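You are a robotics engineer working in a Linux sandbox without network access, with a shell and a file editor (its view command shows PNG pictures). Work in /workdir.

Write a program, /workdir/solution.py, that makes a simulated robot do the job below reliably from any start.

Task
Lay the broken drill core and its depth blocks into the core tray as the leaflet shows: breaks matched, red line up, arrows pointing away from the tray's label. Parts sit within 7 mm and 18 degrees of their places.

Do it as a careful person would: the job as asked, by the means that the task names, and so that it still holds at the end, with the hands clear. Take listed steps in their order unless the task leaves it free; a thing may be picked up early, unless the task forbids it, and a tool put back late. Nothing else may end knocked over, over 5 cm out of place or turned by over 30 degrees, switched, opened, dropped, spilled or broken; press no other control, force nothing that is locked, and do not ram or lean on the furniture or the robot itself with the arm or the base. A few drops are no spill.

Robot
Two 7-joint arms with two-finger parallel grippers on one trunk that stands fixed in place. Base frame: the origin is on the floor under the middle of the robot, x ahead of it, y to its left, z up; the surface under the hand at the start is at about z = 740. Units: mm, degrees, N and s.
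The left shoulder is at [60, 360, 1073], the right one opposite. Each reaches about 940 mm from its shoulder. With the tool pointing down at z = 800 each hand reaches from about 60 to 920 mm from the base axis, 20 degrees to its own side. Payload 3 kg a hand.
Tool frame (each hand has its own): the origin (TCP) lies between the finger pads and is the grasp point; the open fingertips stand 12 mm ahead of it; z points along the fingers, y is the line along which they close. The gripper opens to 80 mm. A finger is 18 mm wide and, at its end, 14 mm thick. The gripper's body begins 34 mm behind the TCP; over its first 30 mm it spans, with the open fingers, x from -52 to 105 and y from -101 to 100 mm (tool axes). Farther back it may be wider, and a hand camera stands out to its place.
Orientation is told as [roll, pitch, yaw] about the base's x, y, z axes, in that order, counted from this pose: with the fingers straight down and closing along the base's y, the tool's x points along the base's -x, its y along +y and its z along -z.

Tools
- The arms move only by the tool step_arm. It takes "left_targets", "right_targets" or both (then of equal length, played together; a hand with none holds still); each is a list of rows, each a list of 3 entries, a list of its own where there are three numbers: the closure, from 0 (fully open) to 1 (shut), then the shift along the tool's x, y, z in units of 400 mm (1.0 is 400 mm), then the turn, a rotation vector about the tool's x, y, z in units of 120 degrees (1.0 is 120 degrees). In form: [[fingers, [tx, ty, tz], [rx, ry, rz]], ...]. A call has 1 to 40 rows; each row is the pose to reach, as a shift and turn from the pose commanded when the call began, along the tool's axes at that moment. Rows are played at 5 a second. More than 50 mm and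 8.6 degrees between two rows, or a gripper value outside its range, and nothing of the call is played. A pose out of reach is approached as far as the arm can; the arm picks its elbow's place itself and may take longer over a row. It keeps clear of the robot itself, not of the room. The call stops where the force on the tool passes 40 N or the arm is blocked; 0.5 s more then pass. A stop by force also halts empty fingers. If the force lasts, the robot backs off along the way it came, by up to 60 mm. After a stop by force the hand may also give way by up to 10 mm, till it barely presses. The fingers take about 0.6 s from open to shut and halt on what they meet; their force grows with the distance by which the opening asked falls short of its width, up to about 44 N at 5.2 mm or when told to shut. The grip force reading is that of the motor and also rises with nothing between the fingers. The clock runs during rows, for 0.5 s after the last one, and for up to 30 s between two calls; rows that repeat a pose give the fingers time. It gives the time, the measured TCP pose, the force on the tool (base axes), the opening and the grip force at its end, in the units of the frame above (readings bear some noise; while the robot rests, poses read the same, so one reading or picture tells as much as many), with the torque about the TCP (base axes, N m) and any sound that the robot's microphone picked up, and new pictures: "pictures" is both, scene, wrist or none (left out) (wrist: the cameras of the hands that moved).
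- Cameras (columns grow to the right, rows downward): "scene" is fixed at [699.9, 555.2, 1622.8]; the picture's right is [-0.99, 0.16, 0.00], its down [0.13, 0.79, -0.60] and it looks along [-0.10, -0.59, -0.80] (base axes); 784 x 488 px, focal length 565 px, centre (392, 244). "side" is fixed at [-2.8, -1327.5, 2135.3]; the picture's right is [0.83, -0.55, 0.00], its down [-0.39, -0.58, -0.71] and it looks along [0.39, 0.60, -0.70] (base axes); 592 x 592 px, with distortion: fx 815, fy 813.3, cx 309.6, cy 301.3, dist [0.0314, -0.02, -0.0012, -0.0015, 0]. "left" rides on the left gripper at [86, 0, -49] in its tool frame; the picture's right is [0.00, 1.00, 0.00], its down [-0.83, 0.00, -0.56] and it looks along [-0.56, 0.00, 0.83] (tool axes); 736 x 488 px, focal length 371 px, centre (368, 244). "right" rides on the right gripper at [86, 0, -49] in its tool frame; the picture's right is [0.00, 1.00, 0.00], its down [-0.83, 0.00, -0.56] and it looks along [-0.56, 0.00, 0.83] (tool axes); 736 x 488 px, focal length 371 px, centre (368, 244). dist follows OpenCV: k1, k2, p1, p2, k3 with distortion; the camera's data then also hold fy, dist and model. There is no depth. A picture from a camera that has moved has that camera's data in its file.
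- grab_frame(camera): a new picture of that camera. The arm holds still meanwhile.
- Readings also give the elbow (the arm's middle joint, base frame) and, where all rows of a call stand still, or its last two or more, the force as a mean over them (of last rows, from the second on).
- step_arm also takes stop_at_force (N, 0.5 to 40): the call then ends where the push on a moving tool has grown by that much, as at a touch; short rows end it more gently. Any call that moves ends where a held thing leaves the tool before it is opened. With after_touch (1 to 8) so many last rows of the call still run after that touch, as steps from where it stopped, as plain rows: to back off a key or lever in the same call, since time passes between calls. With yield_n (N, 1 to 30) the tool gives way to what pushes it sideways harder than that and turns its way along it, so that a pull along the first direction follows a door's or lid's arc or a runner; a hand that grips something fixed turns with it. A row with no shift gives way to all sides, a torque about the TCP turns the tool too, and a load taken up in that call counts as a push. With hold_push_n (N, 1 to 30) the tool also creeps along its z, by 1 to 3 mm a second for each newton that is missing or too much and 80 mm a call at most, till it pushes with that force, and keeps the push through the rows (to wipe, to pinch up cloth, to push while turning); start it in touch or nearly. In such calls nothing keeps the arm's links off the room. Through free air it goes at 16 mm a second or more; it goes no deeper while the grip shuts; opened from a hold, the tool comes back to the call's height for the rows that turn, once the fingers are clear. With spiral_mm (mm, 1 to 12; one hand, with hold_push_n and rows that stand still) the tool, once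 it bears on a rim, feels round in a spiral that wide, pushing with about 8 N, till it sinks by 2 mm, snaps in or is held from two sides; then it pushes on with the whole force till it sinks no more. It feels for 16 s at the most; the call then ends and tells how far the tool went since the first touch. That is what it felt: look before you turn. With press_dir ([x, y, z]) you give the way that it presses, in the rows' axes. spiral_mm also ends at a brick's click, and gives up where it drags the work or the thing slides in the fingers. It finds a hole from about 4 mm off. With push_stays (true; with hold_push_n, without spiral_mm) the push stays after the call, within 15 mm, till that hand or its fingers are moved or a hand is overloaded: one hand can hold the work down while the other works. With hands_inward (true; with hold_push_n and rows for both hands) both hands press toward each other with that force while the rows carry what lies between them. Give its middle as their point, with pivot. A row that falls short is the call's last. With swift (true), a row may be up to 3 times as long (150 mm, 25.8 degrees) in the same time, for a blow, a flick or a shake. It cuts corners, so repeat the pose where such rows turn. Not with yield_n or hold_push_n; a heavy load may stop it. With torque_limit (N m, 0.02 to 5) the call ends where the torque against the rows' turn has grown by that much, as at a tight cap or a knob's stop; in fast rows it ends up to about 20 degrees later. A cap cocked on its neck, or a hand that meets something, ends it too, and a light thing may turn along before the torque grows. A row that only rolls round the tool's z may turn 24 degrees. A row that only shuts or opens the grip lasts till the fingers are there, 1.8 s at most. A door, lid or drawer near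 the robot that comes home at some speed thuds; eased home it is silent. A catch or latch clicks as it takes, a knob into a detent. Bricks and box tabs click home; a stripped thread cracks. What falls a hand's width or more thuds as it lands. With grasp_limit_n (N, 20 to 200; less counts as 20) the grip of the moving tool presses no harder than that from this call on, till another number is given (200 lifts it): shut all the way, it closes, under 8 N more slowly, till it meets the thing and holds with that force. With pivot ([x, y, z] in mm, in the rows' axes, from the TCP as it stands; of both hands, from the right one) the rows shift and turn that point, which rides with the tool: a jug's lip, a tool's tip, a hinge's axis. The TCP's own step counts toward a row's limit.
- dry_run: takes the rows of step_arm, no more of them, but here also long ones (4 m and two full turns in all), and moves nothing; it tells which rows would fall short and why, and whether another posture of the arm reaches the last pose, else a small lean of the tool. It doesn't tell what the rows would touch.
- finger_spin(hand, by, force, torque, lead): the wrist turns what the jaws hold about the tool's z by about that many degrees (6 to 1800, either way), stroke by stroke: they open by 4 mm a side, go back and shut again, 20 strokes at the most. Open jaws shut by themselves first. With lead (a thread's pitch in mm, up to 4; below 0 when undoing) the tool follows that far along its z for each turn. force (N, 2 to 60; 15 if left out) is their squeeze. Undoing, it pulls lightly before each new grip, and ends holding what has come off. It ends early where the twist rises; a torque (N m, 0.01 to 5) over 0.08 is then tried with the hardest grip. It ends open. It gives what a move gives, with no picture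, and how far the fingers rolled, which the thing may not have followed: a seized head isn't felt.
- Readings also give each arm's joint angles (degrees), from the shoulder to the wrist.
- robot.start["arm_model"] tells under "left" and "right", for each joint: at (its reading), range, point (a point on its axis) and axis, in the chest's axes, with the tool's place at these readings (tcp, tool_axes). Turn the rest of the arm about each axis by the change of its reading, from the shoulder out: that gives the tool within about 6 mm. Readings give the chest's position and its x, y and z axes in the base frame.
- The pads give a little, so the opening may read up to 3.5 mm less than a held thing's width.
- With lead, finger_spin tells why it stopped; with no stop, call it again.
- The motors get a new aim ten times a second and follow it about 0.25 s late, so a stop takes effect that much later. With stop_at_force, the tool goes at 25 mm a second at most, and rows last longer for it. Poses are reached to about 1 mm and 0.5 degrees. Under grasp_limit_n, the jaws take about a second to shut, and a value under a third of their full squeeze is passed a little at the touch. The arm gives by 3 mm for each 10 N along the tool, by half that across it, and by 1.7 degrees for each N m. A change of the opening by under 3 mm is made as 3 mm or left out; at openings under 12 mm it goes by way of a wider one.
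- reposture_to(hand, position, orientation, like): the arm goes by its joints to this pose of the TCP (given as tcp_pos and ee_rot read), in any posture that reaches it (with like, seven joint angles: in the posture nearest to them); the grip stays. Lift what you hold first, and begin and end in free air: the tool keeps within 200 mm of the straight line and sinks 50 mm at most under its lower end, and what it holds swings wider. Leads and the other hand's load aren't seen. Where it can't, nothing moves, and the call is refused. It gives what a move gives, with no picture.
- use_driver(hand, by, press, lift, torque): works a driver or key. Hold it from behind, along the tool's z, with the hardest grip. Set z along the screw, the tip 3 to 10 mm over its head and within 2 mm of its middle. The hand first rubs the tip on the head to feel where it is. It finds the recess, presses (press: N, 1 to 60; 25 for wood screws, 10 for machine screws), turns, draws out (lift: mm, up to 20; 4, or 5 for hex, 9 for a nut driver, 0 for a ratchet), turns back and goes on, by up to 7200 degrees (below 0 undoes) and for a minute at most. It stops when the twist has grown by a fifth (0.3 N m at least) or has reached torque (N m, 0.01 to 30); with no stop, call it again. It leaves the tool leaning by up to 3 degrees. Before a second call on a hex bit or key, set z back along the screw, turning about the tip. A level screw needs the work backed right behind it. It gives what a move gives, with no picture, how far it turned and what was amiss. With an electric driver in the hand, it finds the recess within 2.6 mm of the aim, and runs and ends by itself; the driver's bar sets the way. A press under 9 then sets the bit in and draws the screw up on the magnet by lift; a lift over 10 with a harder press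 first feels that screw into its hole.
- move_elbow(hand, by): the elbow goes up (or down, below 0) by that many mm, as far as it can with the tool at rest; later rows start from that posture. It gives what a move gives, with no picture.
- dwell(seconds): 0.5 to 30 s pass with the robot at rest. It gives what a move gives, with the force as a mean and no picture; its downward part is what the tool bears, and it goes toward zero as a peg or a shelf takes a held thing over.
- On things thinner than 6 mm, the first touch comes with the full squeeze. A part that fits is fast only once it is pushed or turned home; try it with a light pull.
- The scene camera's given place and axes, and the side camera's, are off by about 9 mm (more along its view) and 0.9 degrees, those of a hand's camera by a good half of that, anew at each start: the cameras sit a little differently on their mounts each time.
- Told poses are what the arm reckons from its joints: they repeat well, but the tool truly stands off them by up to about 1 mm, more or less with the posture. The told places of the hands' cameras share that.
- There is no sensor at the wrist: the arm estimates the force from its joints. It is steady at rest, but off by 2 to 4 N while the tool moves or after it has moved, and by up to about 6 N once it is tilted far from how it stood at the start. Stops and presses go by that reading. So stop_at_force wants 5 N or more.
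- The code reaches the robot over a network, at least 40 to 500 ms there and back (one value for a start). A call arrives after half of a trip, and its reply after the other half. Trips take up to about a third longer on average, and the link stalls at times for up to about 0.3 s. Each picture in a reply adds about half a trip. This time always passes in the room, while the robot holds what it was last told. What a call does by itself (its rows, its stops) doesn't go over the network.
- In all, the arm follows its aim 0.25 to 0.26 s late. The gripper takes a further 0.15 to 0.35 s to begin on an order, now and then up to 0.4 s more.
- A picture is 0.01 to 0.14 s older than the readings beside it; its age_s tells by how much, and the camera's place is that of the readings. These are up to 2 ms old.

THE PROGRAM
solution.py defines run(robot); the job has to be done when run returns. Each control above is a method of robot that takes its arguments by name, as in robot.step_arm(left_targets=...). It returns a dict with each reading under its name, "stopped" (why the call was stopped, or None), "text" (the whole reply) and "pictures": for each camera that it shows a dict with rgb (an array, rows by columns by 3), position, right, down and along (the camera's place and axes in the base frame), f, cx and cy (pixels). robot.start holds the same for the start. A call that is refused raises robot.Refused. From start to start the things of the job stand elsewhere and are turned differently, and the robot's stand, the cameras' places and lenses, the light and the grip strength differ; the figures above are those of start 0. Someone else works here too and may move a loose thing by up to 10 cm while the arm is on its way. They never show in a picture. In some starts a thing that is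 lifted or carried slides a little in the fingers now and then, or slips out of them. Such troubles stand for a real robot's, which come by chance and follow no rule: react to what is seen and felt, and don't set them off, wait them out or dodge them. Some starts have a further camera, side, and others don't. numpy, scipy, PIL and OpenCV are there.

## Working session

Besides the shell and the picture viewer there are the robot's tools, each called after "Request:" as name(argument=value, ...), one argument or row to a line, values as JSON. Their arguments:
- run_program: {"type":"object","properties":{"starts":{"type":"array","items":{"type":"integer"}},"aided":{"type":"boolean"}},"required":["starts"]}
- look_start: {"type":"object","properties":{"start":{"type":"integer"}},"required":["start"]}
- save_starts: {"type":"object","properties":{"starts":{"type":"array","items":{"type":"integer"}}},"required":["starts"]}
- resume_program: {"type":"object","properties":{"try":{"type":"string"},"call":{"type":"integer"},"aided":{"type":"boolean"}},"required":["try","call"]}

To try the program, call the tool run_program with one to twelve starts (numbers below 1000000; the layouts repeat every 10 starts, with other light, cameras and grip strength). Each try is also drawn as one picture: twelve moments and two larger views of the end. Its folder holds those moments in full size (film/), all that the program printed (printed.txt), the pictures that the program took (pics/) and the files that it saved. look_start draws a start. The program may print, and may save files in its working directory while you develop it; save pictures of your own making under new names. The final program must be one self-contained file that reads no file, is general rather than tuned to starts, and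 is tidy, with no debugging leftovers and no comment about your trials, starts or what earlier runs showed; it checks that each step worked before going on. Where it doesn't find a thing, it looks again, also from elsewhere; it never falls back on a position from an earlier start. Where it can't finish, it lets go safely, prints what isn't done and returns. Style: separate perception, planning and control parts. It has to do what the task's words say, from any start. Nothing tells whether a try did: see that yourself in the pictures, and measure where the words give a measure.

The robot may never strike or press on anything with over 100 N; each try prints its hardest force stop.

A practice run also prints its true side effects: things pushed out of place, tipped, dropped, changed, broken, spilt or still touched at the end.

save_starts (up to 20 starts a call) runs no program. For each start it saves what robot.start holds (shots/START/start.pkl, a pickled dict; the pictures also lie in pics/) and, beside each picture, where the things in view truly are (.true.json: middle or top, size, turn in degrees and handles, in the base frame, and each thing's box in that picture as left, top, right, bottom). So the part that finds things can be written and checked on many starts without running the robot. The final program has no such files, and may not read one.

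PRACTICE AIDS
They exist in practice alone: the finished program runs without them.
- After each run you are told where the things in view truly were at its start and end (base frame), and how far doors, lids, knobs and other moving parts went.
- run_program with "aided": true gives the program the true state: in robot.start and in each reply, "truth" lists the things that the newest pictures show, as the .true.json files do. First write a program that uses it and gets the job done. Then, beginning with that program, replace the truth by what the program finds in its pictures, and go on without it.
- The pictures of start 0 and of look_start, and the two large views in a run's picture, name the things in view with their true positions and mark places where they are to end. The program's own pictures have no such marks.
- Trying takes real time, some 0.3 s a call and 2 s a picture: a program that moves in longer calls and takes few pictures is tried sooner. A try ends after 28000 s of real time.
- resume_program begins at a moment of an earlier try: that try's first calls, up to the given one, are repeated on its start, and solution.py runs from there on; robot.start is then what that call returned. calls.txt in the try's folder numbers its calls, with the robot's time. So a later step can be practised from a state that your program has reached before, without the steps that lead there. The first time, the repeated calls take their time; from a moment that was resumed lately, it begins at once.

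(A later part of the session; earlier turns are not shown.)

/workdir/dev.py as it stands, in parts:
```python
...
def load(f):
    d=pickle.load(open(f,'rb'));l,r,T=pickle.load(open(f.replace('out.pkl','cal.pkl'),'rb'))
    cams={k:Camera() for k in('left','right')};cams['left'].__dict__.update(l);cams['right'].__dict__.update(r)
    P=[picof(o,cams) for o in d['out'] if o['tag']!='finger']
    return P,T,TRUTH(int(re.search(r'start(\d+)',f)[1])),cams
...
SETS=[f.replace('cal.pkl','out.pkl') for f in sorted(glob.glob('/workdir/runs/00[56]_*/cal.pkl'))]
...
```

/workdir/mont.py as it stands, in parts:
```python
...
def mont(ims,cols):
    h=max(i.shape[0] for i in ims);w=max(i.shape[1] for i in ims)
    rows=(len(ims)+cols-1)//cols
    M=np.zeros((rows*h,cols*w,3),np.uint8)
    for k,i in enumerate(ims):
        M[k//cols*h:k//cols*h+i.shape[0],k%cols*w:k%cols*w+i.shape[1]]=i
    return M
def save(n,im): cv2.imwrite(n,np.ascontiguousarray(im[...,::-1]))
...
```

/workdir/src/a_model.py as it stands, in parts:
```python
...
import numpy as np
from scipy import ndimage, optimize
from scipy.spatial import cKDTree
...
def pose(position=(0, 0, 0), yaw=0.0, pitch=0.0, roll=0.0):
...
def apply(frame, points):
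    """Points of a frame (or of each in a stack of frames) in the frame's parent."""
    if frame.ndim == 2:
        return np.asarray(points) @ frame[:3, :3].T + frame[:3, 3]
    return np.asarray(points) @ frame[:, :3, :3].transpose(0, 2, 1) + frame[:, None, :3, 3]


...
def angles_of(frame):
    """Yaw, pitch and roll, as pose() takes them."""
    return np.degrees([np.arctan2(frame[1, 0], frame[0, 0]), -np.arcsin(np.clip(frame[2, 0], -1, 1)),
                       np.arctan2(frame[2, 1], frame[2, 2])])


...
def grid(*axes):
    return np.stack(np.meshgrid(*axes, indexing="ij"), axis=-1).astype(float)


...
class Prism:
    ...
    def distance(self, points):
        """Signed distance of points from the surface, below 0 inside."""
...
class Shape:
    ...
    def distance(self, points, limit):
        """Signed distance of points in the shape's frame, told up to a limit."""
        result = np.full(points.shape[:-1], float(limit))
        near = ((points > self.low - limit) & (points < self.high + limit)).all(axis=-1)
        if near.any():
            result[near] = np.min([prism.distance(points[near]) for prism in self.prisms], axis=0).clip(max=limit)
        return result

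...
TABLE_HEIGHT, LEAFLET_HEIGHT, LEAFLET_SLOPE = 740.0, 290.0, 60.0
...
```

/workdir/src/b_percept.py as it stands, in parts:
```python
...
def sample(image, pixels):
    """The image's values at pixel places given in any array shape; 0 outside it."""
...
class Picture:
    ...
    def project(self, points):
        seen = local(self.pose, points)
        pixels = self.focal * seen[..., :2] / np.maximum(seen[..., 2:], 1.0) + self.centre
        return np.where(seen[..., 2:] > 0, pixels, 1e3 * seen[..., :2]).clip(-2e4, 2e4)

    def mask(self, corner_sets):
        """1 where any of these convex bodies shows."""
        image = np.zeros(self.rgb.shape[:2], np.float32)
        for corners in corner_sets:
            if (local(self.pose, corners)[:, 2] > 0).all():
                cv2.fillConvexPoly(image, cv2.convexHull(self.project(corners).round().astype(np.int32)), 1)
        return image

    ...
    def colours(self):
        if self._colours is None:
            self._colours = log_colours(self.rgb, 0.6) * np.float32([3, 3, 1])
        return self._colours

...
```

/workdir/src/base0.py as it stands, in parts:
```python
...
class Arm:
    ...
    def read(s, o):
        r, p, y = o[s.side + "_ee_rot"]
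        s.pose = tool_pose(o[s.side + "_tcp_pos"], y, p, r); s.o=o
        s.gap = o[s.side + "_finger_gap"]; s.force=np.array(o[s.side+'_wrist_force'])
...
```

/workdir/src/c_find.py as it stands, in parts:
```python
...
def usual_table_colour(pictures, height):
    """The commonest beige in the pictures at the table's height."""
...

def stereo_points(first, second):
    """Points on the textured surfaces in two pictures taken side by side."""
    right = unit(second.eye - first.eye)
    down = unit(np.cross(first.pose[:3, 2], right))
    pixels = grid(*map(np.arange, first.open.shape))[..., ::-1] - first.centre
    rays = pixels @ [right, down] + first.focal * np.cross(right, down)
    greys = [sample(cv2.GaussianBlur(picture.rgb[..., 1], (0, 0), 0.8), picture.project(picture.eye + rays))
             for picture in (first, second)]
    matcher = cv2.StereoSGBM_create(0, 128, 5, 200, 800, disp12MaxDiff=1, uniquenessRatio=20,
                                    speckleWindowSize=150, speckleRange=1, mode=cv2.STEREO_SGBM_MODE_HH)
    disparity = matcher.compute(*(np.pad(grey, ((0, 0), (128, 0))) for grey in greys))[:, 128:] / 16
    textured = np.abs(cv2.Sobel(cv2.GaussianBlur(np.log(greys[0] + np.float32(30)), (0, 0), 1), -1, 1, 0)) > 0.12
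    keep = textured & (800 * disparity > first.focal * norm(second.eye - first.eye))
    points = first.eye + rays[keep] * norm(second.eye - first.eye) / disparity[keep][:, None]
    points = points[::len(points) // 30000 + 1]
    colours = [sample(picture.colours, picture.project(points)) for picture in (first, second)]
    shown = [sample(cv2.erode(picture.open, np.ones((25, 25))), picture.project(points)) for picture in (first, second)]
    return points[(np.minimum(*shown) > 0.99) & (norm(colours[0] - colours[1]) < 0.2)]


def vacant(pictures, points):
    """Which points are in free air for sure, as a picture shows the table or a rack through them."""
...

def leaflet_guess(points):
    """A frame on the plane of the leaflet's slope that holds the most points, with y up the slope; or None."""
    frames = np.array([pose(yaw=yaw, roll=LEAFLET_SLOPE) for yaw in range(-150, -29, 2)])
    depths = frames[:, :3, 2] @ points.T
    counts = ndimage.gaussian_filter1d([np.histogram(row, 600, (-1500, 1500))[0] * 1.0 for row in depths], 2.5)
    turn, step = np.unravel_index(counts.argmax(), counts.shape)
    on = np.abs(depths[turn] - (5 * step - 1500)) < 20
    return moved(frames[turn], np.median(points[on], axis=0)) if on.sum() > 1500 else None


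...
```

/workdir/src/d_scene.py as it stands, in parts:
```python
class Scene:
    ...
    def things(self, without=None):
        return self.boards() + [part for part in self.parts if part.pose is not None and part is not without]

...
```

```bash
cd /workdir; cat src/d_scene.py
```

```text
class Scene:
    """What is known of the table and of the things on it."""
    SURE = 0.35

    def __init__(self):
        self.parts = [Part(name, shape, pose((x, y, TRAY_FLOOR - shape.low[2])))
                      for y, row in LEAFLET for name, x, shape in row]
        self.tray, self.racks = Thing(TRAY), []
        self.height = TABLE_HEIGHT
        self.bare = np.zeros(GROUND.shape[:2], bool)
        self.obstacles = cKDTree(np.empty((0, 3)))

    def boards(self):
        return [] if self.tray.pose is None else [self.tray, Thing(LABEL, self.tray.pose)] + self.racks

    def things(self, without=None):
        return self.boards() + [part for part in self.parts if part.pose is not None and part is not without]

    def places(self, part):
        return [self.tray.pose @ part.place @ turn for turn in part.shape.alike]

    def misfit(self, part):
        """How far a part is off its place, in mm and in degrees."""
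        if part.pose is None:
            return np.inf, np.inf
        steps = inverse(np.array(self.places(part))) @ part.pose
        return norm(steps[0, :3, 3]), norm(turn_of(steps)).min()

    def find_tray(self, pictures):
        """Finds the tray roughly, and its label's end by the colour."""
        label = grid(np.arange(-182, -164, 3), np.arange(-60, 61, 10), [5]).reshape(-1, 3)
        pale = [picture.share("pale") for picture in pictures]
        self.tray.pose = max(next(board_guesses(pictures, TRAY, self.height), [])[::2], default=None,
                             key=lambda guess: seen_share(pictures, pale, apply(guess, label)).mean())
        return self.tray.pose is not None

    def calibrate(self, pictures, cameras):
        """Fits the tray's pose and the cameras' mounts together, from other guesses too if need be."""
        for shift in (0 * Z, -7 * Z, 7 * Z, 8 * X, -8 * X):
            found = fit(pictures, TRAY, moved(self.tray.pose, shift), reaches=(16, 12, 8, 5, 3, 2, 1, 1),
                        slack=(20, 20, 4, 0.05, 0.05, 5), cameras=cameras)
            if found.score > 0.7:
                self.tray.pose, self.height = found.pose, found.pose[2, 3]
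                return True
            for picture in pictures:
                picture.camera.mount = pose()
                picture.locate()
        return False

    def fit_board(self, pictures, shape, guess):
        views = sorted(pictures, key=lambda picture: -picture.shows(apply(guess, shape.corners)).sum())[:4]
        others = [part for part in self.parts if part.pose is not None]
        return fit(views, shape, guess, others, (7, 5, 3, 2, 1.5), (10, 10, 0.3, 0.05, 0.05, 4))

    def find_racks(self, pictures):
        fits = [max((self.fit_board(pictures, RACK, guess) for guess in guesses[:2]), key=lambda found: found.score)
                for guesses in board_guesses(pictures, RACK, self.height)]
        self.racks = [Thing(RACK, found.pose) for found in fits if found.score > 0.25]

    def find_obstacles(self, pairs, pictures):
        """Maps all else that stands up from the table, as a cloud of points."""
        cloud = np.concatenate([stereo_points(*pair) for pair in pairs])
        cloud = cloud[(cloud[:, 2] > self.height + 25) & ~vacant(pictures, cloud)]
        for thing in self.things():
            cloud = cloud[thing.distance(cloud, 35) > 30]
        guess = leaflet_guess(cloud[cloud[:, 2] > self.height + 65])
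        mesh = np.empty((0, 3)) if guess is None else board_mesh(pictures, guess, self.height).reshape(-1, 3)
        cloud = cloud[cKDTree(mesh).query(cloud, distance_upper_bound=46)[0] > 45]
        cloud = cloud[cKDTree(cloud).query_ball_point(cloud, 10, return_length=True) >= 12]
        columns = (np.unique((cloud / 5).round() * 5, axis=0)[:, None] - np.arange(0, 400, 5)[:, None] * Z).reshape(-1, 3)
        self.obstacles = cKDTree(np.r_[mesh, np.unique(columns[columns[:, 2] > self.height], axis=0)])

    def note_bare_table(self, picture):
        points = GROUND + self.height * Z
        steep = unit(picture.eye - points)[..., 2] > 0.5
        self.bare |= steep & (sample(picture.open * picture.share("table"), picture.project(points)) > 0.7)

    def over_table(self, frame):
        return self.bare[norm(GROUND[..., :2] - frame[:2, 3]) < 25].any() or any(
            board.distance(frame[None, :3, 3], 70)[0] < 70 for board in self.boards())

    def find_parts(self, pictures):
        """Looks for all parts that have no known pose."""
        missing = [part for part in self.parts if part.pose is None and not part.held]
        sightings = [(sighting(pictures, part.shape, spot, self.things()), part) for part in missing
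                     for spot in spots_like(pictures, part.shape, self.height) if self.over_table(pose(spot))]
        for found, part in sorted(sightings, key=lambda pair: -pair[0].score):
            if part.pose is None and self.plausible(part, found):
                part.pose = found.pose

    def plausible(self, part, found):
        """Whether a fit is good, and puts the part on the table and in no other thing's room."""
        if found.score < self.SURE or not self.over_table(found.pose):
            return False
        body = apply(found.pose, 0.6 * part.shape.skin)
        return body[:, 2].min() > self.height and all(thing.distance(body, 1).min() > 0 for thing in self.things(part))

    def floor_under(self, frame):
        """How high above the table the channels lie at a place; 0 off the tray and the racks."""
        return max((TRAY_FLOOR if board is self.tray else RACK_FLOOR for board in [self.tray] + self.racks
                    if (np.abs(local(board.pose, frame[:3, 3]))[:2] < board.shape.high[:2]).all()), default=0.0)

    def settle(self, picture, part):
        """Sharpens a part's pose by the knowledge that it lies level on the table or in a channel, if it does."""
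        rest = max(part.shape.rests, key=lambda rest: rest[2, :3] @ part.pose[2, :3])
        yaw, _, roll = angles_of(part.pose @ inverse(rest))
        rolls = isinstance(part.shape, Core)
        level = pose(part.pose[:3, 3], yaw, 0, roll * rolls) @ moved(rest, -rest[:3, 3])
        rise = self.height + self.floor_under(part.pose) + rest[2, 3] - level[2, 3]
        if abs(rise) < 4 and norm(turn_of(inverse(level) @ part.pose)) < 5:
            ray = picture.eye - level[:3, 3]
            part.pose = fit([picture], part.shape, moved(level, rise * ray / ray[2]), self.things(part), (1.5, 1),
                            (5, 5, 0.1, 10 if rolls else 0.5, 0.3, 10), pose(yaw=yaw)).pose

    def review(self, picture, sought=()):
        """Takes in a new picture: measures the sought parts anew, and notes which others have left their places."""
        self.note_bare_table(picture)
        for part in self.parts:
            if part.pose is not None and part in sought:
                others, spot = self.things(part), np.r_[part.pose[:2, 3], self.height + 20]
                found = max(fit_part([picture], part.shape, part.pose, others),
                            sighting([picture], part.shape, spot, others), key=lambda found: found.score)
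                part.pose = found.pose if self.plausible(part, found) else None
            elif part.pose is not None and seen_through(picture, part.shape, part.pose) > 0.4:
                part.pose = None
        self.find_parts([picture])
        for part in sought:
            if part.pose is not None:
                self.settle(picture, part)

    def measure_hold(self, picture, part, tool, hold):
        """The pose of a held part in the tool's frame, as the picture shows it; None if it isn't made out."""
        slack = (4, 0.4, 4, 6 if isinstance(part.shape, Core) else 0.5, 8, 0.5)
        best = Fit(None, self.SURE, 0)
        for x, z, pitch in [(0, 0, 0)] + list(itertools.product((0, -10, 10), (4,), (0, -15, 15))):
            found = fit([picture], part.shape, tool @ pose((x, 0, z), 0, pitch) @ hold, (), (5, 3, 1.5, 1), slack, tool)
            best = max(best, found, key=lambda found: found.score)
            if best.score > 0.7:
                break
        return None if best.pose is None else inverse(tool) @ best.pose
```

```bash
cd /workdir; cat src/e_plan.py; cat src/base0.py; cat t11.py; cat t9.py
```

```text
# ======================================================================================
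# Planning
# ======================================================================================

Grasps = namedtuple("Grasps", "tools widths costs")
Move = namedtuple("Move", "cost side grasp width end lift")
NO_MOVE = Move(np.inf, None, None, None, None, None)
HOVER, SPARE_OPENING = 55.0, 8.0


def arm_joints(side, tools):
    """Where the wrist and the raised elbow are for these tool poses, and the way from the tool's axis to the wrist."""
    axes, shoulder = tools[:, :3, 2], SHOULDERS[side]
    behind, elbows = tools[:, :3, 3] - WRIST_BEHIND * axes, shoulder
    for _ in range(2):
        aside = unit(np.cross(axes, np.cross(elbows - behind, axes)))
        wrists = behind + WRIST_ASIDE * aside
        span, outward = norm(wrists - shoulder)[:, None], unit(wrists - shoulder)
        along = (span ** 2 + UPPER_ARM ** 2 - FOREARM ** 2) / (2 * span)
        up = np.sqrt(np.maximum(UPPER_ARM ** 2 - along ** 2, 0)) * unit(Z - outward * outward[:, 2:])
        elbows = shoulder + along * outward + up
    return wrists, elbows, aside


def posture_costs(side, tools):
    """How awkward these tool poses are for the arm; infinite where it can't take them."""
    wrists, elbows, aside = arm_joints(side, tools)
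    slack = UPPER_ARM + FOREARM - norm(wrists - SHOULDERS[side])
    twist = np.degrees(np.arctan2((aside * tools[:, :3, 1]).sum(axis=1), (aside * tools[:, :3, 0]).sum(axis=1)))
    twist = np.abs(wrapped(twist + 45 * SIDES[side]))
    bend, tilt = (np.degrees(np.arccos(np.clip((tools[:, :3, 2] * way).sum(axis=1), -1, 1)))
                  for way in (unit(elbows - wrists), -Z))
    costs = (tilt / 25) ** 2 + np.maximum((25 - slack) / 12, 0) ** 2 + np.maximum((twist - 130) / 15, 0) ** 2
    return np.where((slack > 6) & (twist < 158) & (bend > 25) & (tilt < 56), costs, np.inf)


def split(side, tool):
    """A tool pose as position, lean and yaw, with the yaw counted within the range of the arm's last joint."""
    up = -tool[:3, 2]
    lean = unit(np.cross(Z, up)) * np.degrees(np.arccos(np.clip(up[2], -1, 1)))
    yaw = angles_of(moved(tool, turn=-lean) @ FINGERS_DOWN)[0]
    outward = tool[:3, 3] - SHOULDERS[side]
    middle = np.degrees(np.arctan2(outward[1], outward[0])) - 45 * SIDES[side]
    return np.r_[tool[:3, 3], lean[:2], middle + wrapped(yaw - middle)]


def path_through(side, tools, stride=30.0):
    """Tool poses in short steps from the first of the given ones through the others."""
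    path = [tools[0]]
    for start, end in itertools.pairwise(split(side, tool) for tool in tools):
        count = int(np.ceil(max(norm((end - start)[:3]) / stride, norm((end - start)[3:]) / 7.0)))
        path += [moved(tool_pose(step[:3], step[5]), turn=np.r_[step[3:5], 0])
                 for step in np.linspace(start, end, count + 1)[1:]]


def above(tools, height):
    """Tool poses drawn upward in the plane of the pads, so that open fingers slip past what is between them."""
    closing = tools[..., :3, 1]
    return moved(tools, height * unit(Z - closing * closing[..., 2:]))


def pad_depth(pitch):
    """How far a pad reaches below the TCP when the tool is pitched."""
    return PAD_AHEAD * np.cos(np.radians(pitch)) + PAD_HALF_WIDTH * abs(np.sin(np.radians(pitch)))


@functools.cache
def grasps_of(shape):
    """The tool's poses in a part's frame in which it can hold the part."""
    if isinstance(shape, Core):
        spots = [x for x in (0, -12, 12, -24, 24) if abs(x) < shape.length / 2 - 12]
        holds = [(pose((x, 0, 0), roll=roll), bite, pitch, 2 * Core.RADIUS, cost + (x / 11) ** 2)
                 for roll in np.arange(-180, 180, 4.5) for x in spots for pitch in range(-50, 51, 10)
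                 for bite, cost in ((9.0, 0.0), (4.8, 0.4), (2.8, 2.0 + abs(pitch) / 10))]
    else:
        holds = [(pose(yaw=yaw, pitch=quarter), bite, pitch, width, cost)
                 for yaw, width in ((0, 2 * shape.high[1]), (90, 2 * shape.high[0])) for quarter in range(0, 360, 90)
                 for pitch in range(-45, 46, 15) for bite, cost in ((6.0, 0.0), (-1.0, 0.4), (-8.5, 1.5))
                 if quarter == 0 or bite > 0]
    tools = [frame @ pose((0, 0, pad_depth(pitch) - bite), 0, pitch) @ tool_pose((0, 0, 0), flip)
             for frame, bite, pitch, _, _ in holds for flip in (0, 180)]
    return Grasps(np.array(tools), *np.repeat([hold[3:] for hold in holds], 2, axis=0).T)


def tilt_of(frame):
    return np.degrees(np.arccos(np.clip(frame[2, 2], -1, 1)))


class Planner:
    """Chooses moves and paths that keep the hand clear of all that the scene holds."""
    REGRASP = 12.0

    def __init__(self, scene):
        self.scene = scene
        self.mishaps = []

    def room(self, points, without=None, limit=16.0):
        """For each row of points, their least distance from the table and the things on it."""
        heights = points[..., 2] - self.scene.height
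        distances = np.minimum(heights, self.scene.obstacles.query(points, distance_upper_bound=limit)[0])
        low = heights < 65 + limit
        if low.any():
            near = points[low]
            for thing in self.scene.things(without):
                middle = thing.pose[:3, 3]
                if norm(middle - middle.clip(near.min(axis=0), near.max(axis=0))) < norm(thing.shape.low) + 35 + limit:
                    distances[low] = np.minimum(distances[low], thing.distance(near, limit))
        return distances.min(axis=-1).clip(max=limit)

    def finger_room(self, tools, openings, without):
        points = np.array([finger_points(opening).reshape(-1, 3) for opening in np.atleast_1d(openings)])
        return self.room(apply(tools, points), without)

    def arm_room(self, side, tools, without):
        """The room around the hand's body, the wrist and the forearm."""
        wrists, elbows, aside = arm_joints(side, tools)
        across, forearm = np.cross(tools[:, :3, 2], aside), unit(elbows - wrists)
        balls = [tools[:, :3, 3] - behind * tools[:, :3, 2] for behind in (140, 190, 240)]
        balls += [wrists + 60 * sign * across + back * forearm for sign in (-1, 0, 1) for back in (0, 70, 140)]
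        return np.minimum(self.room(apply(tools, HAND), without), self.room(np.stack(balls, 1), without, 76) - 60)

    def reach_costs(self, side, tools):
        """A quick lower bound of the cost of gripping or letting go at these tool poses."""
        costs = np.full(len(tools), np.inf)
        upright = (tools[:, 2, 2] < -0.55) & (np.abs(tools[:, 2, 1]) < 0.4)
        costs[upright] = posture_costs(side, tools[upright])
        for mishap in self.mishaps:
            same = (norm(tools[:, :3, 3] - mishap[:3, 3]) < 15) & ((tools * mishap)[:, :3, :3].sum(axis=(1, 2)) > 2.98)
            costs += 4 * same
        return costs

    def room_costs(self, side, part, tools, widths, most_lift):
        """The cost of tight room at these tool poses, and how far each has to be raised to clear the fingers."""
        lifts, costs = np.zeros(len(tools)), np.full(len(tools), np.inf)
        fingers = self.finger_room(tools, widths + SPARE_OPENING, part)
        while (tight := (fingers < 0.8) & (lifts + 1.0 - fingers <= most_lift)).any():
            lifts[tight] += 1.0 - fingers[tight]
            raised = moved(tools[tight], lifts[tight, None] * Z)
            fingers[tight] = self.finger_room(raised, widths[tight] + SPARE_OPENING, part)
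        clear = fingers >= 0.8
        if clear.any():
            tools = moved(tools[clear], lifts[clear, None] * Z)
            approach = np.concatenate([above(tools, height) for height in (0, HOVER / 2, HOVER)])
            body = self.arm_room(side, approach, part).reshape(3, -1).min(axis=0)
            costs[clear] = np.where(body > 3, 12 * np.exp(1 - body / 3) + (lifts[clear] / 2.5) ** 2, np.inf)
        return costs, lifts

    def best_move(self, part, start, end, bound=np.inf):
        """The best way to take a part from one pose to another in a single hold."""
        grasps, best = grasps_of(part.shape), NO_MOVE._replace(cost=bound)
        picks, puts = start @ grasps.tools, end @ grasps.tools
        for side in SIDES:
            floor = grasps.costs + self.reach_costs(side, picks) + self.reach_costs(side, puts)
            order = np.argsort(floor)
            for chosen in np.array_split(order, len(order) // 24):
                chosen = chosen[floor[chosen] < best.cost]
                if not len(chosen):
                    break
                costs = floor[chosen] + self.room_costs(side, part, picks[chosen], grasps.widths[chosen], 0)[0]
                chosen, costs = chosen[costs < best.cost], costs[costs < best.cost]
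                if len(chosen):
                    more, lifts = self.room_costs(side, part, puts[chosen], grasps.widths[chosen], 8)
                    i = (costs + more).argmin()
                    if costs[i] + more[i] < best.cost:
                        best = Move(costs[i] + more[i], side, grasps.tools[chosen[i]], grasps.widths[chosen[i]],
                                    end, lifts[i])
        return best if best.side else NO_MOVE

    def best_of(self, part, start, ends, bound=np.inf):
        """The best move to any of some (pose, extra cost) pairs."""
        best = NO_MOVE
        for end, extra in ends:
            move = self.best_move(part, start, end, min(bound, best.cost) - extra)
            if move.side:
                best = move._replace(cost=move.cost + extra)
        return best

    def goals(self, part):
        """The poses in which a part may be let go at its place; a core rights itself from a slight roll."""
        rolls = (0, -4.5, 4.5) if isinstance(part.shape, Core) else (0,)
        return [(place @ pose(roll=roll), abs(roll) / 2) for place in self.scene.places(part) for roll in rolls]

    def free_spots(self, part):
        """Places on the bare table with much room around them, near the robot's middle."""
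        points = GROUND + self.scene.height * Z
        bare = self.scene.bare.copy()
        for thing in self.scene.things():
            bare[thing.distance(points + 10 * Z, 8) < 6] = thing is part and not self.scene.floor_under(part.pose)
        space = ndimage.distance_transform_edt(ndimage.binary_closing(bare)) * CELL
        farthest = np.max([norm((points - shoulder)[..., :2]) for shoulder in SHOULDERS.values()], axis=0)
        worth = (space > 30) * (np.minimum(space, 70) - np.maximum(farthest - 760, 0) / 8)
        return [points[cell] for cell in itertools.islice(peaks_of(worth, 0, 50), 8)]

    def rests(self, part, most_tilt):
        """Poses in which a part can be set down to be taken anew, each with a cost; the least tilted first."""
        rests = []
        for rank, spot in enumerate(self.free_spots(part)):
            rests += [(pose(spot, yaw) @ rest, 2 + 0.3 * rank + 1.5 * abs(np.sin(np.radians(yaw))) + tilt_of(rest) / 2)
                      for rest in part.shape.rests if tilt_of(rest) <= most_tilt for yaw in range(0, 360, 45)]
        rests += [(self.scene.tray.pose @ pose((x, -TRAY_PITCH, part.place[2, 3]), yaw), 0.0)
                  for x in range(-90, 91, 45) for yaw in (0, 180)]
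        others = [other for other in self.scene.parts if other.pose is not None and other is not part]
        skins = apply(np.array([rest for rest, _ in rests]), part.shape.skin)
        free = self.room(skins, part) > -0.5
        for other in others:
            free &= other.distance(skins, 12).min(axis=1) > 10
        return sorted(itertools.compress(rests, free), key=lambda pair: pair[1])

    def next_move(self, part):
        """The move that takes a part to its place, or else to a rest from which that is easier."""
        goals = self.goals(part)
        best, found = self.best_of(part, part.pose, goals), 0
        if best.cost < self.REGRASP + 4 or not self.best_move(part, part.pose, part.pose).side:
            return best
        for rest, extra in self.rests(part, tilt_of(part.pose) + 9):
            bound = best.cost - self.REGRASP - extra
            if bound <= 0 or found == 4:
                break
            move = self.best_move(part, part.pose, rest, bound)
            if move.side:
                spot = rest @ inverse(max(part.shape.rests, key=lambda other: other[2, :3] @ rest[2, :3]))
                righter = [(spot @ other, (tilt_of(other) - tilt_of(rest) + 36).clip(0) / 3)
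                           for other in part.shape.rests if 0 < tilt_of(rest) - tilt_of(other) - 1 < 90]
                onward = self.best_of(part, rest, goals + righter, bound - move.cost)
                if onward.side:
                    best, found = move._replace(cost=move.cost + onward.cost + extra + self.REGRASP), found + 1
        return best

    def release(self, side, part, hold, width, ends):
        """The first of some poses at which the part can be let go from its present hold."""
        for end in ends:
            tool = (end @ inverse(hold))[None]
            if np.isfinite(self.reach_costs(side, tool)[0]):
                costs, lifts = self.room_costs(side, part, tool, np.array([width]), 9)
                if np.isfinite(costs[0]):
                    return Move(costs[0], side, inverse(hold), width, end, lifts[0])
        return NO_MOVE

    def entry(self, part, end):
        """The shift along the tray at which a part comes down clear of its neighbours, and the room it has there."""
        shifts = np.arange(-10, 24, 0.5)[:, None] * self.scene.tray.pose[:3, 0]
        room = self.room(apply(end, part.shape.corners) + 8 * Z + shifts[:, None], part, 3.5)
        best = np.argmax(room - 0.02 * norm(shifts))
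        return shifts[best], room[best]

    def route(self, side, start, goal, opening, load=None):
        """A clear path between two tool poses, or None. load is a held part's points in the tool's frame."""
        def drawn_in(tool):
            return moved(tool, rise * Z + pull * unit((SHOULDERS[side] - tool[:3, 3]) * [1, 1, 0]))

        best, least = None, np.inf
        for rise, pull in sorted(itertools.product((0, 20, 50, 100, 170), (0, 50, 110, 200)), key=sum):
            cost = (2 * rise + pull) / 40
            path = path_through(side, [start, drawn_in(start), drawn_in(goal), goal])[1:]
            if not len(path):
                return goal[None]
            if cost < least and np.isfinite(posture_costs(side, path)).all():
                room = np.minimum(self.arm_room(side, path, None), self.finger_room(path, opening, None))
                if load is not None:
                    room = np.minimum(room, self.room(apply(path, load)))
                cost += np.sum(((16 - room) / 5) ** 4)
                if room.min() > 2 and cost < least:
                    best, least = path, cost
        return best
import pickle
import cv2
import numpy as np
from scipy.spatial.transform import Rotation
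DOWN = np.diag([-1.0, 1.0, -1.0])
SIGN = {"left": 1, "right": -1}
def pose(position=(0, 0, 0), yaw=0.0, pitch=0.0, roll=0.0):
    T = np.eye(4)
    T[:3, :3] = Rotation.from_euler("ZYX", [yaw, pitch, roll], degrees=True).as_matrix()
    T[:3, 3] = position
    return T
def tool_pose(position, yaw=0.0, pitch=0.0, roll=0.0):
    T = pose(position, yaw, pitch, roll); T[:3, :3] = T[:3, :3] @ DOWN
    return T
def apply(T,P): return np.asarray(P,float)@T[:3,:3].T+T[:3,3]
def split(T, side):
    up = -T[:3, 2]
    axis = np.array([-up[1], up[0], 0.0]); s = np.linalg.norm(axis)
    lean = axis / max(s, 1e-9) * np.degrees(np.arctan2(s, up[2]))
    rest = Rotation.from_rotvec(-lean, degrees=True).as_matrix() @ T[:3, :3] @ DOWN
    yaw = np.degrees(np.arctan2(rest[1, 0], rest[0, 0]))
    mid = np.degrees(np.arctan2(T[1, 3] - 360 * SIGN[side], T[0, 3] - 60)) - 45 * SIGN[side]
    return np.r_[T[:3, 3], lean[:2], (yaw - mid + 180) % 360 - 180 + mid]
def join(v):
    T = tool_pose(v[:3], v[5]); T[:3, :3] = Rotation.from_rotvec([v[3], v[4], 0], degrees=True).as_matrix() @ T[:3, :3]
    return T
OUT=[]
class Arm:
    def __init__(s, robot, side):
        s.robot, s.side, s.opening = robot, side, 80.0
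        s.read(robot.start)
    def read(s, o):
        r, p, y = o[s.side + "_ee_rot"]
        s.pose = tool_pose(o[s.side + "_tcp_pos"], y, p, r); s.o=o
        s.gap = o[s.side + "_finger_gap"]; s.force=np.array(o[s.side+'_wrist_force'])
    def play(s, poses, tag=None, **k):
        rows = []
        for T in poses:
            D = np.linalg.inv(s.pose) @ T
            rows.append([1 - s.opening / 80, (D[:3, 3] / 400).tolist(), (Rotation.from_matrix(D[:3, :3]).as_rotvec(degrees=True) / 120).tolist()])
        if tag: k.setdefault('pictures','wrist')
        o = s.robot.step_arm(**{s.side + "_targets": rows}, **k); s.read(o)
        if tag: o['tag']=tag;o['side']=s.side;OUT.append(o)
        extra=[l for l in o['text'].split('\n') if not l.startswith(('clock','left_','right_','chest','left joints','right joints'))]
        if extra or o['stopped']: print('  !',o['clock'],o['stopped'],extra)
        return not o['stopped'] and 'out of reach' not in o['text']
    def move(s, T, tag=None, step=40, **k):
        a, b = split(s.pose, s.side), split(T, s.side)
        n = int(max(np.linalg.norm((b - a)[:3]) / step, np.linalg.norm((b - a)[3:]) / 7.5)) + 1
        P = [join(a + (b - a) * i / n) for i in range(1, n + 1)]
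        while len(P) > 22:
            if not s.play(P[:20], **k): return False
            P = P[20:]
        return s.play(P + P[-1:], tag, **k)
    def grip(s,opening,tag=None,**k):
        s.opening=opening; return s.play([s.pose]*3,tag,**k)
def park(side): return tool_pose([430,430*SIGN[side],1010])
from dev import *
def scene_of(k):
    d=pickle.load(open(f'v/scene{k}.pkl','rb'));S=Scene();S.tray.pose=d['tray'];S.height=d['tray'][2,3];S.racks=[Thing(RACK,r) for r in d['racks']];S.bare=d['bare'];S.obstacles=cKDTree(d['obst'])
    for p,T in zip(S.parts,d['parts']):p.pose=T
    return S
def desc(T): return 'tilt %.0f lean %.0f'%(np.degrees(np.arccos(-T[2,2].clip(-1,1))),np.degrees(np.arcsin(T[2,1])))
if __name__=='__main__':
  for k in sys.argv[1:]:
    S=scene_of(k);pl=Planner(S);print('layout',k)
    for p in S.parts:
        y,_,r=angles_of(p.pose);p.pose=pose([*p.pose[:2,3],S.height+S.floor_under(p.pose)-p.shape.low[2]],y,0,r*(abs(r)>5))
    for p in S.parts:
        for i in range(6):
            t=time.time();m=pl.next_move(p)
            if not m.side: print('  NO MOVE',p.name,p.pose[:3,3],'%.0fs'%(time.time()-t));p.pose=S.places(p)[0];break
            a,b=p.pose@m.grasp,m.end@m.grasp;t1=time.time();r=pl.route(m.side,above(a,HOVER),moved(b,HOVER*Z),m.width,apply(inverse(m.grasp),p.shape.skin));s=p.pose;p.pose=m.end;done=S.misfit(p)[0]<1
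            if m.cost>4 or not done or r is None: print('  %-20s %s %5.1f (%.0f,%.0f) %s -> %s %s lift %.1f roll %.0f  %s  %.1fs %.1fs'%(p.name[:20],m.side[0],m.cost,*s[:2,3],desc(a),'goal' if done else '(%.0f,%.0f,%.0f)'%(*m.end[:2,3],angles_of(m.end)[0]),desc(b),m.lift,angles_of(m.end)[2],'NOROUTE' if r is None else '%d z%.0f'%(len(r),r[:,2,3].max()),t1-t,time.time()-t1))
            if done: break
from dev import *
ims=[]
for f in SETS[int(sys.argv[1])::2]:
    d=pickle.load(open(f,'rb'));s=int(re.search(r'start(\d+)',f)[1]);tr=TRUTH(s);t0=time.time()
    cams={k:Camera() for k in('left','right')};P=[picof(o,cams) for o in d['out'] if o['tag']!='finger']
    for c in cams.values(): c.table_colour=usual_table_colour([p for p in P[:10] if p.camera is c],740)
    V=P[:10:2]+P[10:];S=Scene();S.find_tray(P[:10:2]);g=S.tray.pose;ok=S.calibrate(V,list(cams.values()));T=S.tray.pose
    for p in V:S.note_bare_table(p)
    S.find_racks(P[:10:2]);t1=time.time();S.find_parts(V);t2=time.time();S.find_obstacles([P[i:i+2] for i in range(0,10,2)],V)
    O=S.obstacles.data;m=O[(O%5!=0).any(1)]-T[:3,3];c=np.linalg.lstsq(np.c_[np.ones(len(m)),m[:,1],m[:,2]-80],m[:,0])[0]
    print(s,ok,g[:3,3],T[:3,3],angles_of(T)[0].round(1),[(r.pose-T)[:2,3].round(1).tolist() for r in S.racks],'board',c,m[:,1].min().round(),m[:,1].max().round(),len(O),'t %.0f %.0f %.0f'%(t1-t0,t2-t1,time.time()-t2))
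    for p in S.parts:
        t=tr[p.name];sh=p.shape;g=pose(t['centre'],t['yaw'])@pose(-(sh.low+sh.high)/2)
        if p.pose is None: print('   MISSING',p.name);continue
        e=local(g,p.pose[:3,3]);a=wrapped(angles_of(p.pose)-angles_of(g))
        if 'block' in p.name: a[0]=wrapped(2*a[0])/2
        if norm(e)>2.5 or norm(a)>4: print('   ',p.name,e,a)
    pts=O[np.argsort(O[:,2])];im=cv2.resize(np.dstack([S.bare*70]*3).astype(np.uint8),None,fx=2,fy=2,interpolation=0)
    for t in S.things(): cv2.polylines(im,[cv2.convexHull(((apply(t.pose,t.shape.corners)[:,1::-1]-[-1000,380])/2).astype(np.int32))],True,(255,255,255))
    col=cv2.applyColorMap(np.clip((pts[:,2]-720)*.8,0,255).astype(np.uint8),cv2.COLORMAP_TURBO)[:,0,::-1]
    for q,k in zip(((pts[:,:2]-[380,-1000])/2).astype(int),col):
        if q.min()>=0: im[q[0]:q[0]+2,q[1]:q[1]+2]=k
    ims.append(im);pickle.dump(dict(tray=T,racks=[r.pose for r in S.racks],parts=[p.pose for p in S.parts],bare=S.bare,obst=O),open(f'v/scene{s%10}.pkl','wb'))
save(f'v/b{sys.argv[1]}.png',mont(ims,1))
```

View /workdir/start0/pics/000_scene.png

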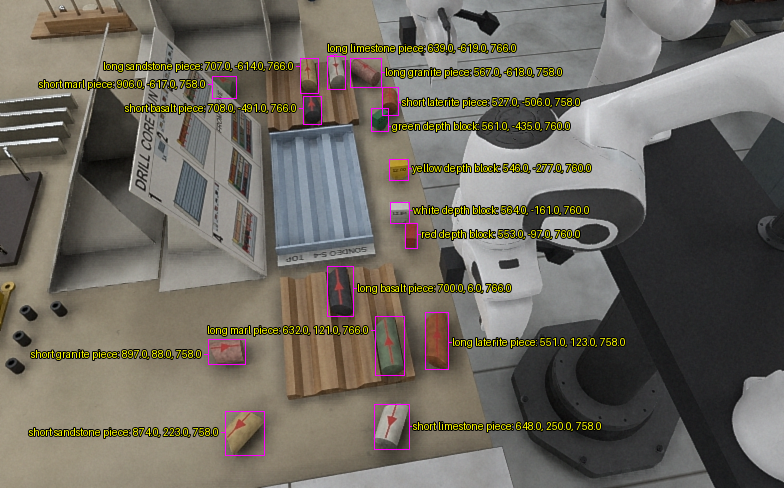

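View /workdir/v/b1.png

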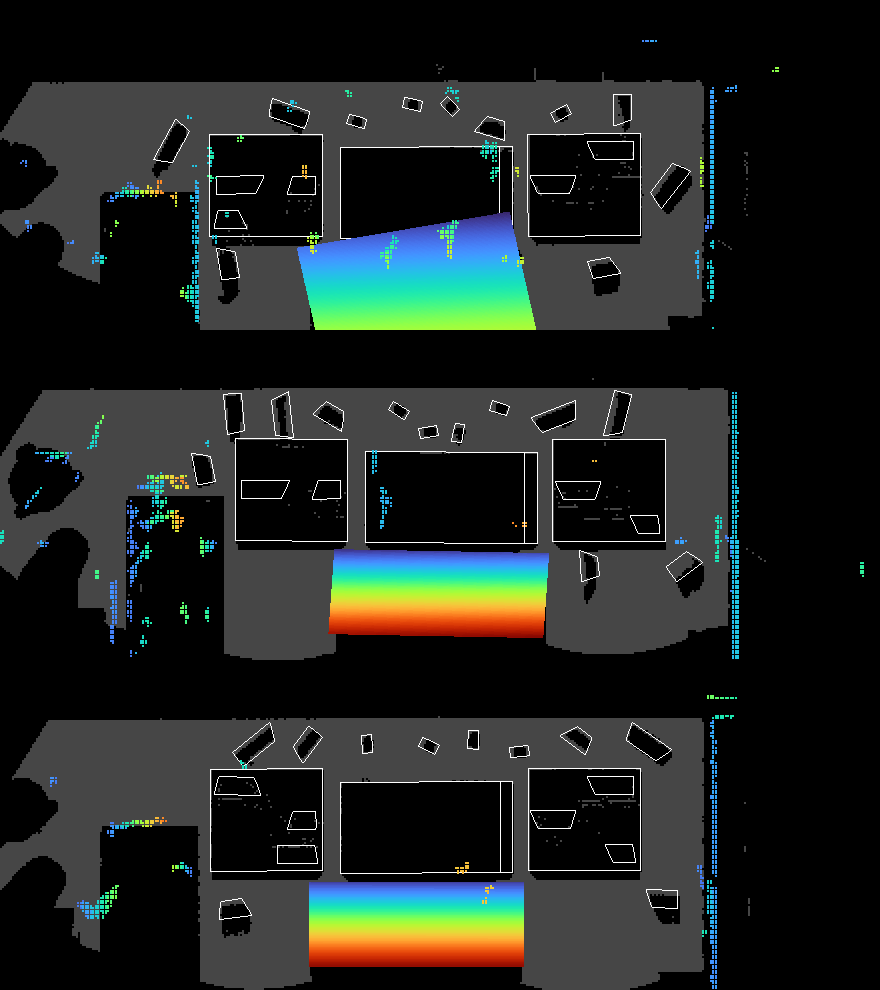

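```bash
cd /workdir; cat src/collect.py; cat t10.py; cat mont.py; nproc; free -g
```

```text
def run(robot):
    arms={s:Arm(robot,s) for s in SIGN}
    arms['right'].move(park('right'))
    for side,ys in (('left',(90,130,360,400)),('right',(-110,-150,-380,-420,-630,-670))):
        for y in ys: arms[side].move(tool_pose([520,y,1020],0,-6),'survey')
        arms[side].move(park(side))
    xx,yy=np.meshgrid(np.arange(450,1000,2.),np.arange(-800,500,2.));P=np.stack([xx,yy,xx*0+755],-1)
    vote=0;seen=0
    for o in OUT:
        p=o['pictures'][o['side']];q=(P-p['position'])@np.array([p['right'],p['down'],p['along']]).T
        u=(q[...,0]/q[...,2]*p['f']+p['cx']).astype(np.float32);v=(q[...,1]/q[...,2]*p['f']+p['cy']).astype(np.float32)
        l=np.log(cv2.GaussianBlur(p['rgb'].astype(np.float32),(0,0),1.5)+3);b=((l[...,2]-l[...,0])>.1).astype(np.float32)
        ok=(u>0)&(u<735)&(v>0)&(v<340)
        vote=vote+cv2.remap(b,u,v,1)*ok;seen=seen+ok
    m=cv2.morphologyEx((vote>.5*seen).astype(np.uint8),cv2.MORPH_OPEN,np.ones((9,9)))
    n,lab,st,cen=cv2.connectedComponentsWithStats(m);k=1+st[1:,4].argmax();c=cen[k]*2+[450,-800];print('tray',c,st[k]*2)
    if not(690<c[0]<800 and -300<c[1]<0 and st[k,4]>11000):
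        pickle.dump(dict(truth=robot.start['truth'],out=OUT),open('out.pkl','wb'));return
    for side,a in arms.items():
        g=SIGN[side];p=np.array([c[0]-85,c[1]+g*130,900])
        for dp,y,pt in (((30,0,0),0,-15),((0,0,0),85*g,0),((-20,0,0),0,12),((0,g*20,0),-85*g,0)):
            a.move(tool_pose(p+dp,y,pt),'cal')
        a.move(tool_pose([c[0]+10,c[1]+g*330,930],0,-5),'far')
        a.grip(36,'finger');a.grip(80)
        a.move(tool_pose([560,c[1]+g*330,980]))
        a.move(park(side))
    pickle.dump(dict(truth=robot.start['truth'],out=OUT),open('out.pkl','wb'))
from dev import *
for k in(1,4):
    P,T,tr,cams=load(SETS[k]);V=P[:10:2]+P[10:]
    for c in cams.values(): c.table_colour=usual_table_colour([p for p in P[:10] if p.camera is c],740)
    c=np.concatenate([stereo_points(*P[i:i+2]) for i in range(0,10,2)]);c=c[(c[:,2]>805)&~vacant(V,c)]
    g=leaflet_guess(c);print(len(c),(g-T)[:3,3],angles_of(g))
    m=board_mesh(V,g,740).reshape(-1,3)-T[:3,3];print(np.linalg.lstsq(np.c_[np.ones(len(m)),m[:,1],m[:,2]-80],m[:,0])[0],m[:,1].min(),m[:,1].max())
import pickle,cv2,numpy as np,sys
def mont(ims,cols):
    h=max(i.shape[0] for i in ims);w=max(i.shape[1] for i in ims)
    rows=(len(ims)+cols-1)//cols
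    M=np.zeros((rows*h,cols*w,3),np.uint8)
    for k,i in enumerate(ims):
        M[k//cols*h:k//cols*h+i.shape[0],k%cols*w:k%cols*w+i.shape[1]]=i
    return M
def save(n,im): cv2.imwrite(n,np.ascontiguousarray(im[...,::-1]))
if __name__=='__main__':
    for cam in ['scene','side']:
        for a,b in [(0,6),(6,12)]:
            ims=[]
            for s in range(a,b):
                d=pickle.load(open(f'shots/{s}/start.pkl','rb'))
                if cam in d['pictures']:
                    im=d['pictures'][cam]['rgb'].copy(); cv2.putText(im,str(s),(5,25),0,1,(255,255,0),2); ims.append(im)
            save(f'v/{cam}_{a}.png',mont(ims,2 if cam=='scene' else 3))
2
               total        used        free      shared  buff/cache   available
Mem:               3           0           3           0           0           3
Swap:              0           0           0
```

```bash
cd /workdir; cat > t10.py <<'E'
from dev import *
ims=[]
for k in range(7):
    P,T,tr,cams=load(SETS[k]);V=P[:10:2]+P[10:]
    for c in cams.values(): c.table_colour=usual_table_colour([p for p in P[:10] if p.camera is c],740)
    c=np.concatenate([stereo_points(*P[i:i+2]) for i in range(0,10,2)]);c=c[(c[:,2]>805)&~vacant(V,c)]
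    g=leaflet_guess(c);print(len(c),(g-T)[:3,3],angles_of(g))
    patch = grid(np.arange(-150, 150, 3.0), np.arange(-60, 60, 3.0), [0])[:, :, 0]
    greys=[cv2.GaussianBlur(p.colours[...,2].copy(),(0,0),1.5) for p in V]
    def agree(F,blur):
        details=[]
        pts=apply(F,patch)
        for p,grey in zip(V,greys):
            pixels=p.project(pts)
            slopes = cv2.Sobel(cv2.GaussianBlur(sample(grey, pixels), (0, 0), blur), -1, 0, 1)
            details.append(np.tanh(3 * blur * slopes) * cv2.erode(sample(p.open, pixels), np.ones((7, 7))))
        return np.square(sum(details)).sum() / (np.square(details).sum() + 1e-6)
    t=time.time()
    A=np.array([[agree(pose((T[0,3]+d,T[1,3],820),yaw,0,60),1.5) for d in range(110,240,4)] for yaw in range(-110,-69,4)])
    i,j=np.unravel_index(A.argmax(),A.shape);print('  ',-110+4*i,110+4*j,A.max(),np.median(A),time.time()-t)
    ims.append(cv2.resize(cv2.applyColorMap(np.clip(A*60,0,255).astype(np.uint8),cv2.COLORMAP_TURBO)[...,::-1],None,fx=6,fy=6,interpolation=0))
save('v/a.png',mont(ims,4))
E
timeout 500 python -u t10.py
```

```text
9796 [170.2    6.42 106.  ] [-90.   0.  60.]
   -90 154 5.0105076 2.1706152 1.9666433334350586
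5788 [168.05  10.95 106.61] [-90.   0.  60.]
   -90 154 4.5983734 2.3009267 1.5041675567626953
7700 [169.1  -10.36 104.36] [-90.   0.  60.]
   -90 154 5.1465693 2.2145805 1.5064361095428467
9334 [167.58 -64.54 116.59] [-90.   0.  60.]
   -90 154 5.261389 2.403978 1.3643348217010498
9223 [171.37 -26.55 114.36] [-88.   0.  60.]
   -90 154 5.435958 2.313159 1.3772780895233154
8438 [176.34 -10.89 116.36] [-90.   0.  60.]
   -90 154 4.8905025 2.316221 1.3093411922454834
11880 [167.68 -62.1  112.65] [-92.   0.  60.]
   -90 154 4.900596 2.1760757 1.3645455837249756
```

```bash
cd /workdir; python - <<'E'
s=open('src/c_find.py').read()
i=s.index('def leaflet_guess')
s=s[:i]+'''def leaflet_mesh(pictures, tray):
    """A mesh over the leaflet's board: the sloping plane beyond the tray on which all pictures agree about the print."""
    def plane(step):
        return tray @ pose((0, step[0], 80), step[1], 0, LEAFLET_SLOPE)

    def accord(step):
        points, details = apply(plane(step), patch), []
        for picture, grey in zip(pictures, greys):
            pixels = picture.project(points)
            slopes = cv2.Sobel(cv2.GaussianBlur(sample(grey, pixels), (0, 0), 1.5), -1, 0, 1)
            details.append(np.tanh(4.5 * slopes) * cv2.erode(sample(picture.open, pixels), np.ones((7, 7))))
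        return np.square(sum(details)).sum() / (np.square(details).sum() + 1e-6)

    patch = grid(np.arange(-150, 150, 3), np.arange(-60, 60, 3), [0])[:, :, 0]
    greys = [cv2.GaussianBlur(picture.colours[..., 2], (0, 0), 1.5) for picture in pictures]
    steps = grid(np.arange(130, 290, 4), np.arange(-20, 21, 4)).reshape(-1, 2)
    accords = [accord(step) for step in steps]
    if max(accords) < 1.5 * np.median(accords):
        return np.empty((0, 3))
    frame = plane(max(steps[np.argmax(accords)] + grid(*[np.arange(-3, 4)] * 2).reshape(-1, 2), key=accord))
    rise = (np.array([0, LEAFLET_HEIGHT]) + tray[2, 3] - frame[2, 3]) / frame[2, 1]
    mesh = apply(frame, grid(np.arange(-450, 450, 3), np.arange(*rise, 3), [0])[:, :, 0])
    runs = ndimage.label(vacant(pictures, mesh[:, 8:40]).mean(axis=1) < 0.6)[0]
    return mesh[runs == max(runs[len(runs) // 2], 1)].reshape(-1, 3)
'''
s=s.replace('''def stereo_points(first, second):
    """Points on the textured surfaces in two pictures taken side by side."""''','''def stereo_points(first, second, known):
    """Points on the textured surfaces in two pictures taken side by side, but for those on known convex bodies."""''')
s=s.replace('''    shown = [sample(cv2.erode(picture.open, np.ones((25, 25))), picture.project(points)) for picture in (first, second)]
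''','''    shown = [sample(cv2.erode(picture.open - picture.mask(known), np.ones((25, 25))), picture.project(points))
             for picture in (first, second)]
''')
open('src/c_find.py','w').write(s)
s=open('src/d_scene.py').read()
i=s.index('        cloud = np.concatenate([stereo_points');j=s.index('    def note_bare_table')
s=s[:i]+'''        mesh = leaflet_mesh(pictures, self.tray.pose)
        known = [apply(thing.pose, thing.shape.corners) for thing in self.things()] + [mesh] * bool(len(mesh))
        cloud = np.concatenate([stereo_points(*pair, known) for pair in pairs])
        cloud = cloud[(cloud[:, 2] > self.height + 25) & ~vacant(pictures, cloud)]
        cloud = cloud[cKDTree(cloud).query_ball_point(cloud, 10, return_length=True) >= 12]
        columns = np.unique((cloud / 5).round() * 5, axis=0)[:, None] - np.arange(0, 400, 5)[:, None] * Z
        for thing in self.things():
            columns = columns[thing.distance(columns, 15).min(axis=1) > 12]
        cloud = np.unique(columns[columns[..., 2] > self.height], axis=0)
        self.obstacles = cKDTree(np.r_[mesh, cloud[~vacant(pictures, cloud)]])

'''+s[j:]
open('src/d_scene.py','w').write(s)
s=open('src/a_model.py').read().replace('from scipy import ndimage, optimize','from scipy import ndimage');open('src/a_model.py','w').write(s)
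E
(timeout 500 python -u t9.py 0 > o0.txt 2>&1 & timeout 500 python -u t9.py 1 > o1.txt 2>&1; wait); cat o0.txt o1.txt; python -c "
import cv2,numpy as np
a=cv2.imread('v/b0.png');b=cv2.imread('v/b1.png');b=np.pad(b,((0,a.shape[0]-b.shape[0]),(0,0),(0,0)));cv2.imwrite('v/a.png',cv2.resize(np.hstack([a,b]),None,fx=.75,fy=.75,interpolation=cv2.INTER_AREA))"
```

```text
1 True [760. -60. 740.] [765.01 -59.37 740.4 ] -90.0 [[-15.0, -307.9], [-4.9, 326.0]] board [155.89  -0.     0.58] -222.0 201.0 37700 t 9 21 4
5 True [ 712. -256.  740.] [ 715.3  -259.93  740.73] -90.1 [[-15.0, 328.1], [-14.9, -308.3]] board [154.88   0.     0.58] -222.0 201.0 22018 t 8 21 4
    long basalt piece [ 0.14 -0.37  0.24] [ 0.23  0.12 22.76]
26 True [ 712. -152.  740.] [ 714.85 -159.53  740.01] -90.1 [[-14.9, 327.7], [-15.0, -307.7]] board [154.98   0.     0.58] -222.0 201.0 23755 t 8 21 3
    short laterite piece [ 1.52 -1.34 -2.06] [0.03 0.07 1.67]
29 True [716. -56. 740.] [715.12 -59.4  740.84] -89.9 [[-15.5, 327.8], [-14.5, -307.8]] board [154.93  -0.     0.58] -222.0 201.0 32275 t 8 20 3
    long basalt piece [ 0.21  1.1  -0.9 ] [ 1.64  0.78 91.67]
3 True [ 764. -152.  740.] [ 765.21 -160.02  740.05] -89.8 [[-15.6, 328.4], [-14.1, -307.9]] board [154.98  -0.     0.58] -222.0 202.0 24555 t 9 22 4
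22 True [ 712. -112.  740.] [ 715.21 -109.83  741.56] -90.1 [[-14.8, 327.7], [-15.3, -307.4]] board [154.92   0.     0.58] -222.0 201.0 31213 t 8 22 4
27 True [ 708. -156.  740.] [ 714.99 -159.39  740.43] -89.9 [[-15.3, 328.1], [-14.9, -307.8]] board [154.91  -0.     0.58] -222.0 201.0 23887 t 8 21 4
```

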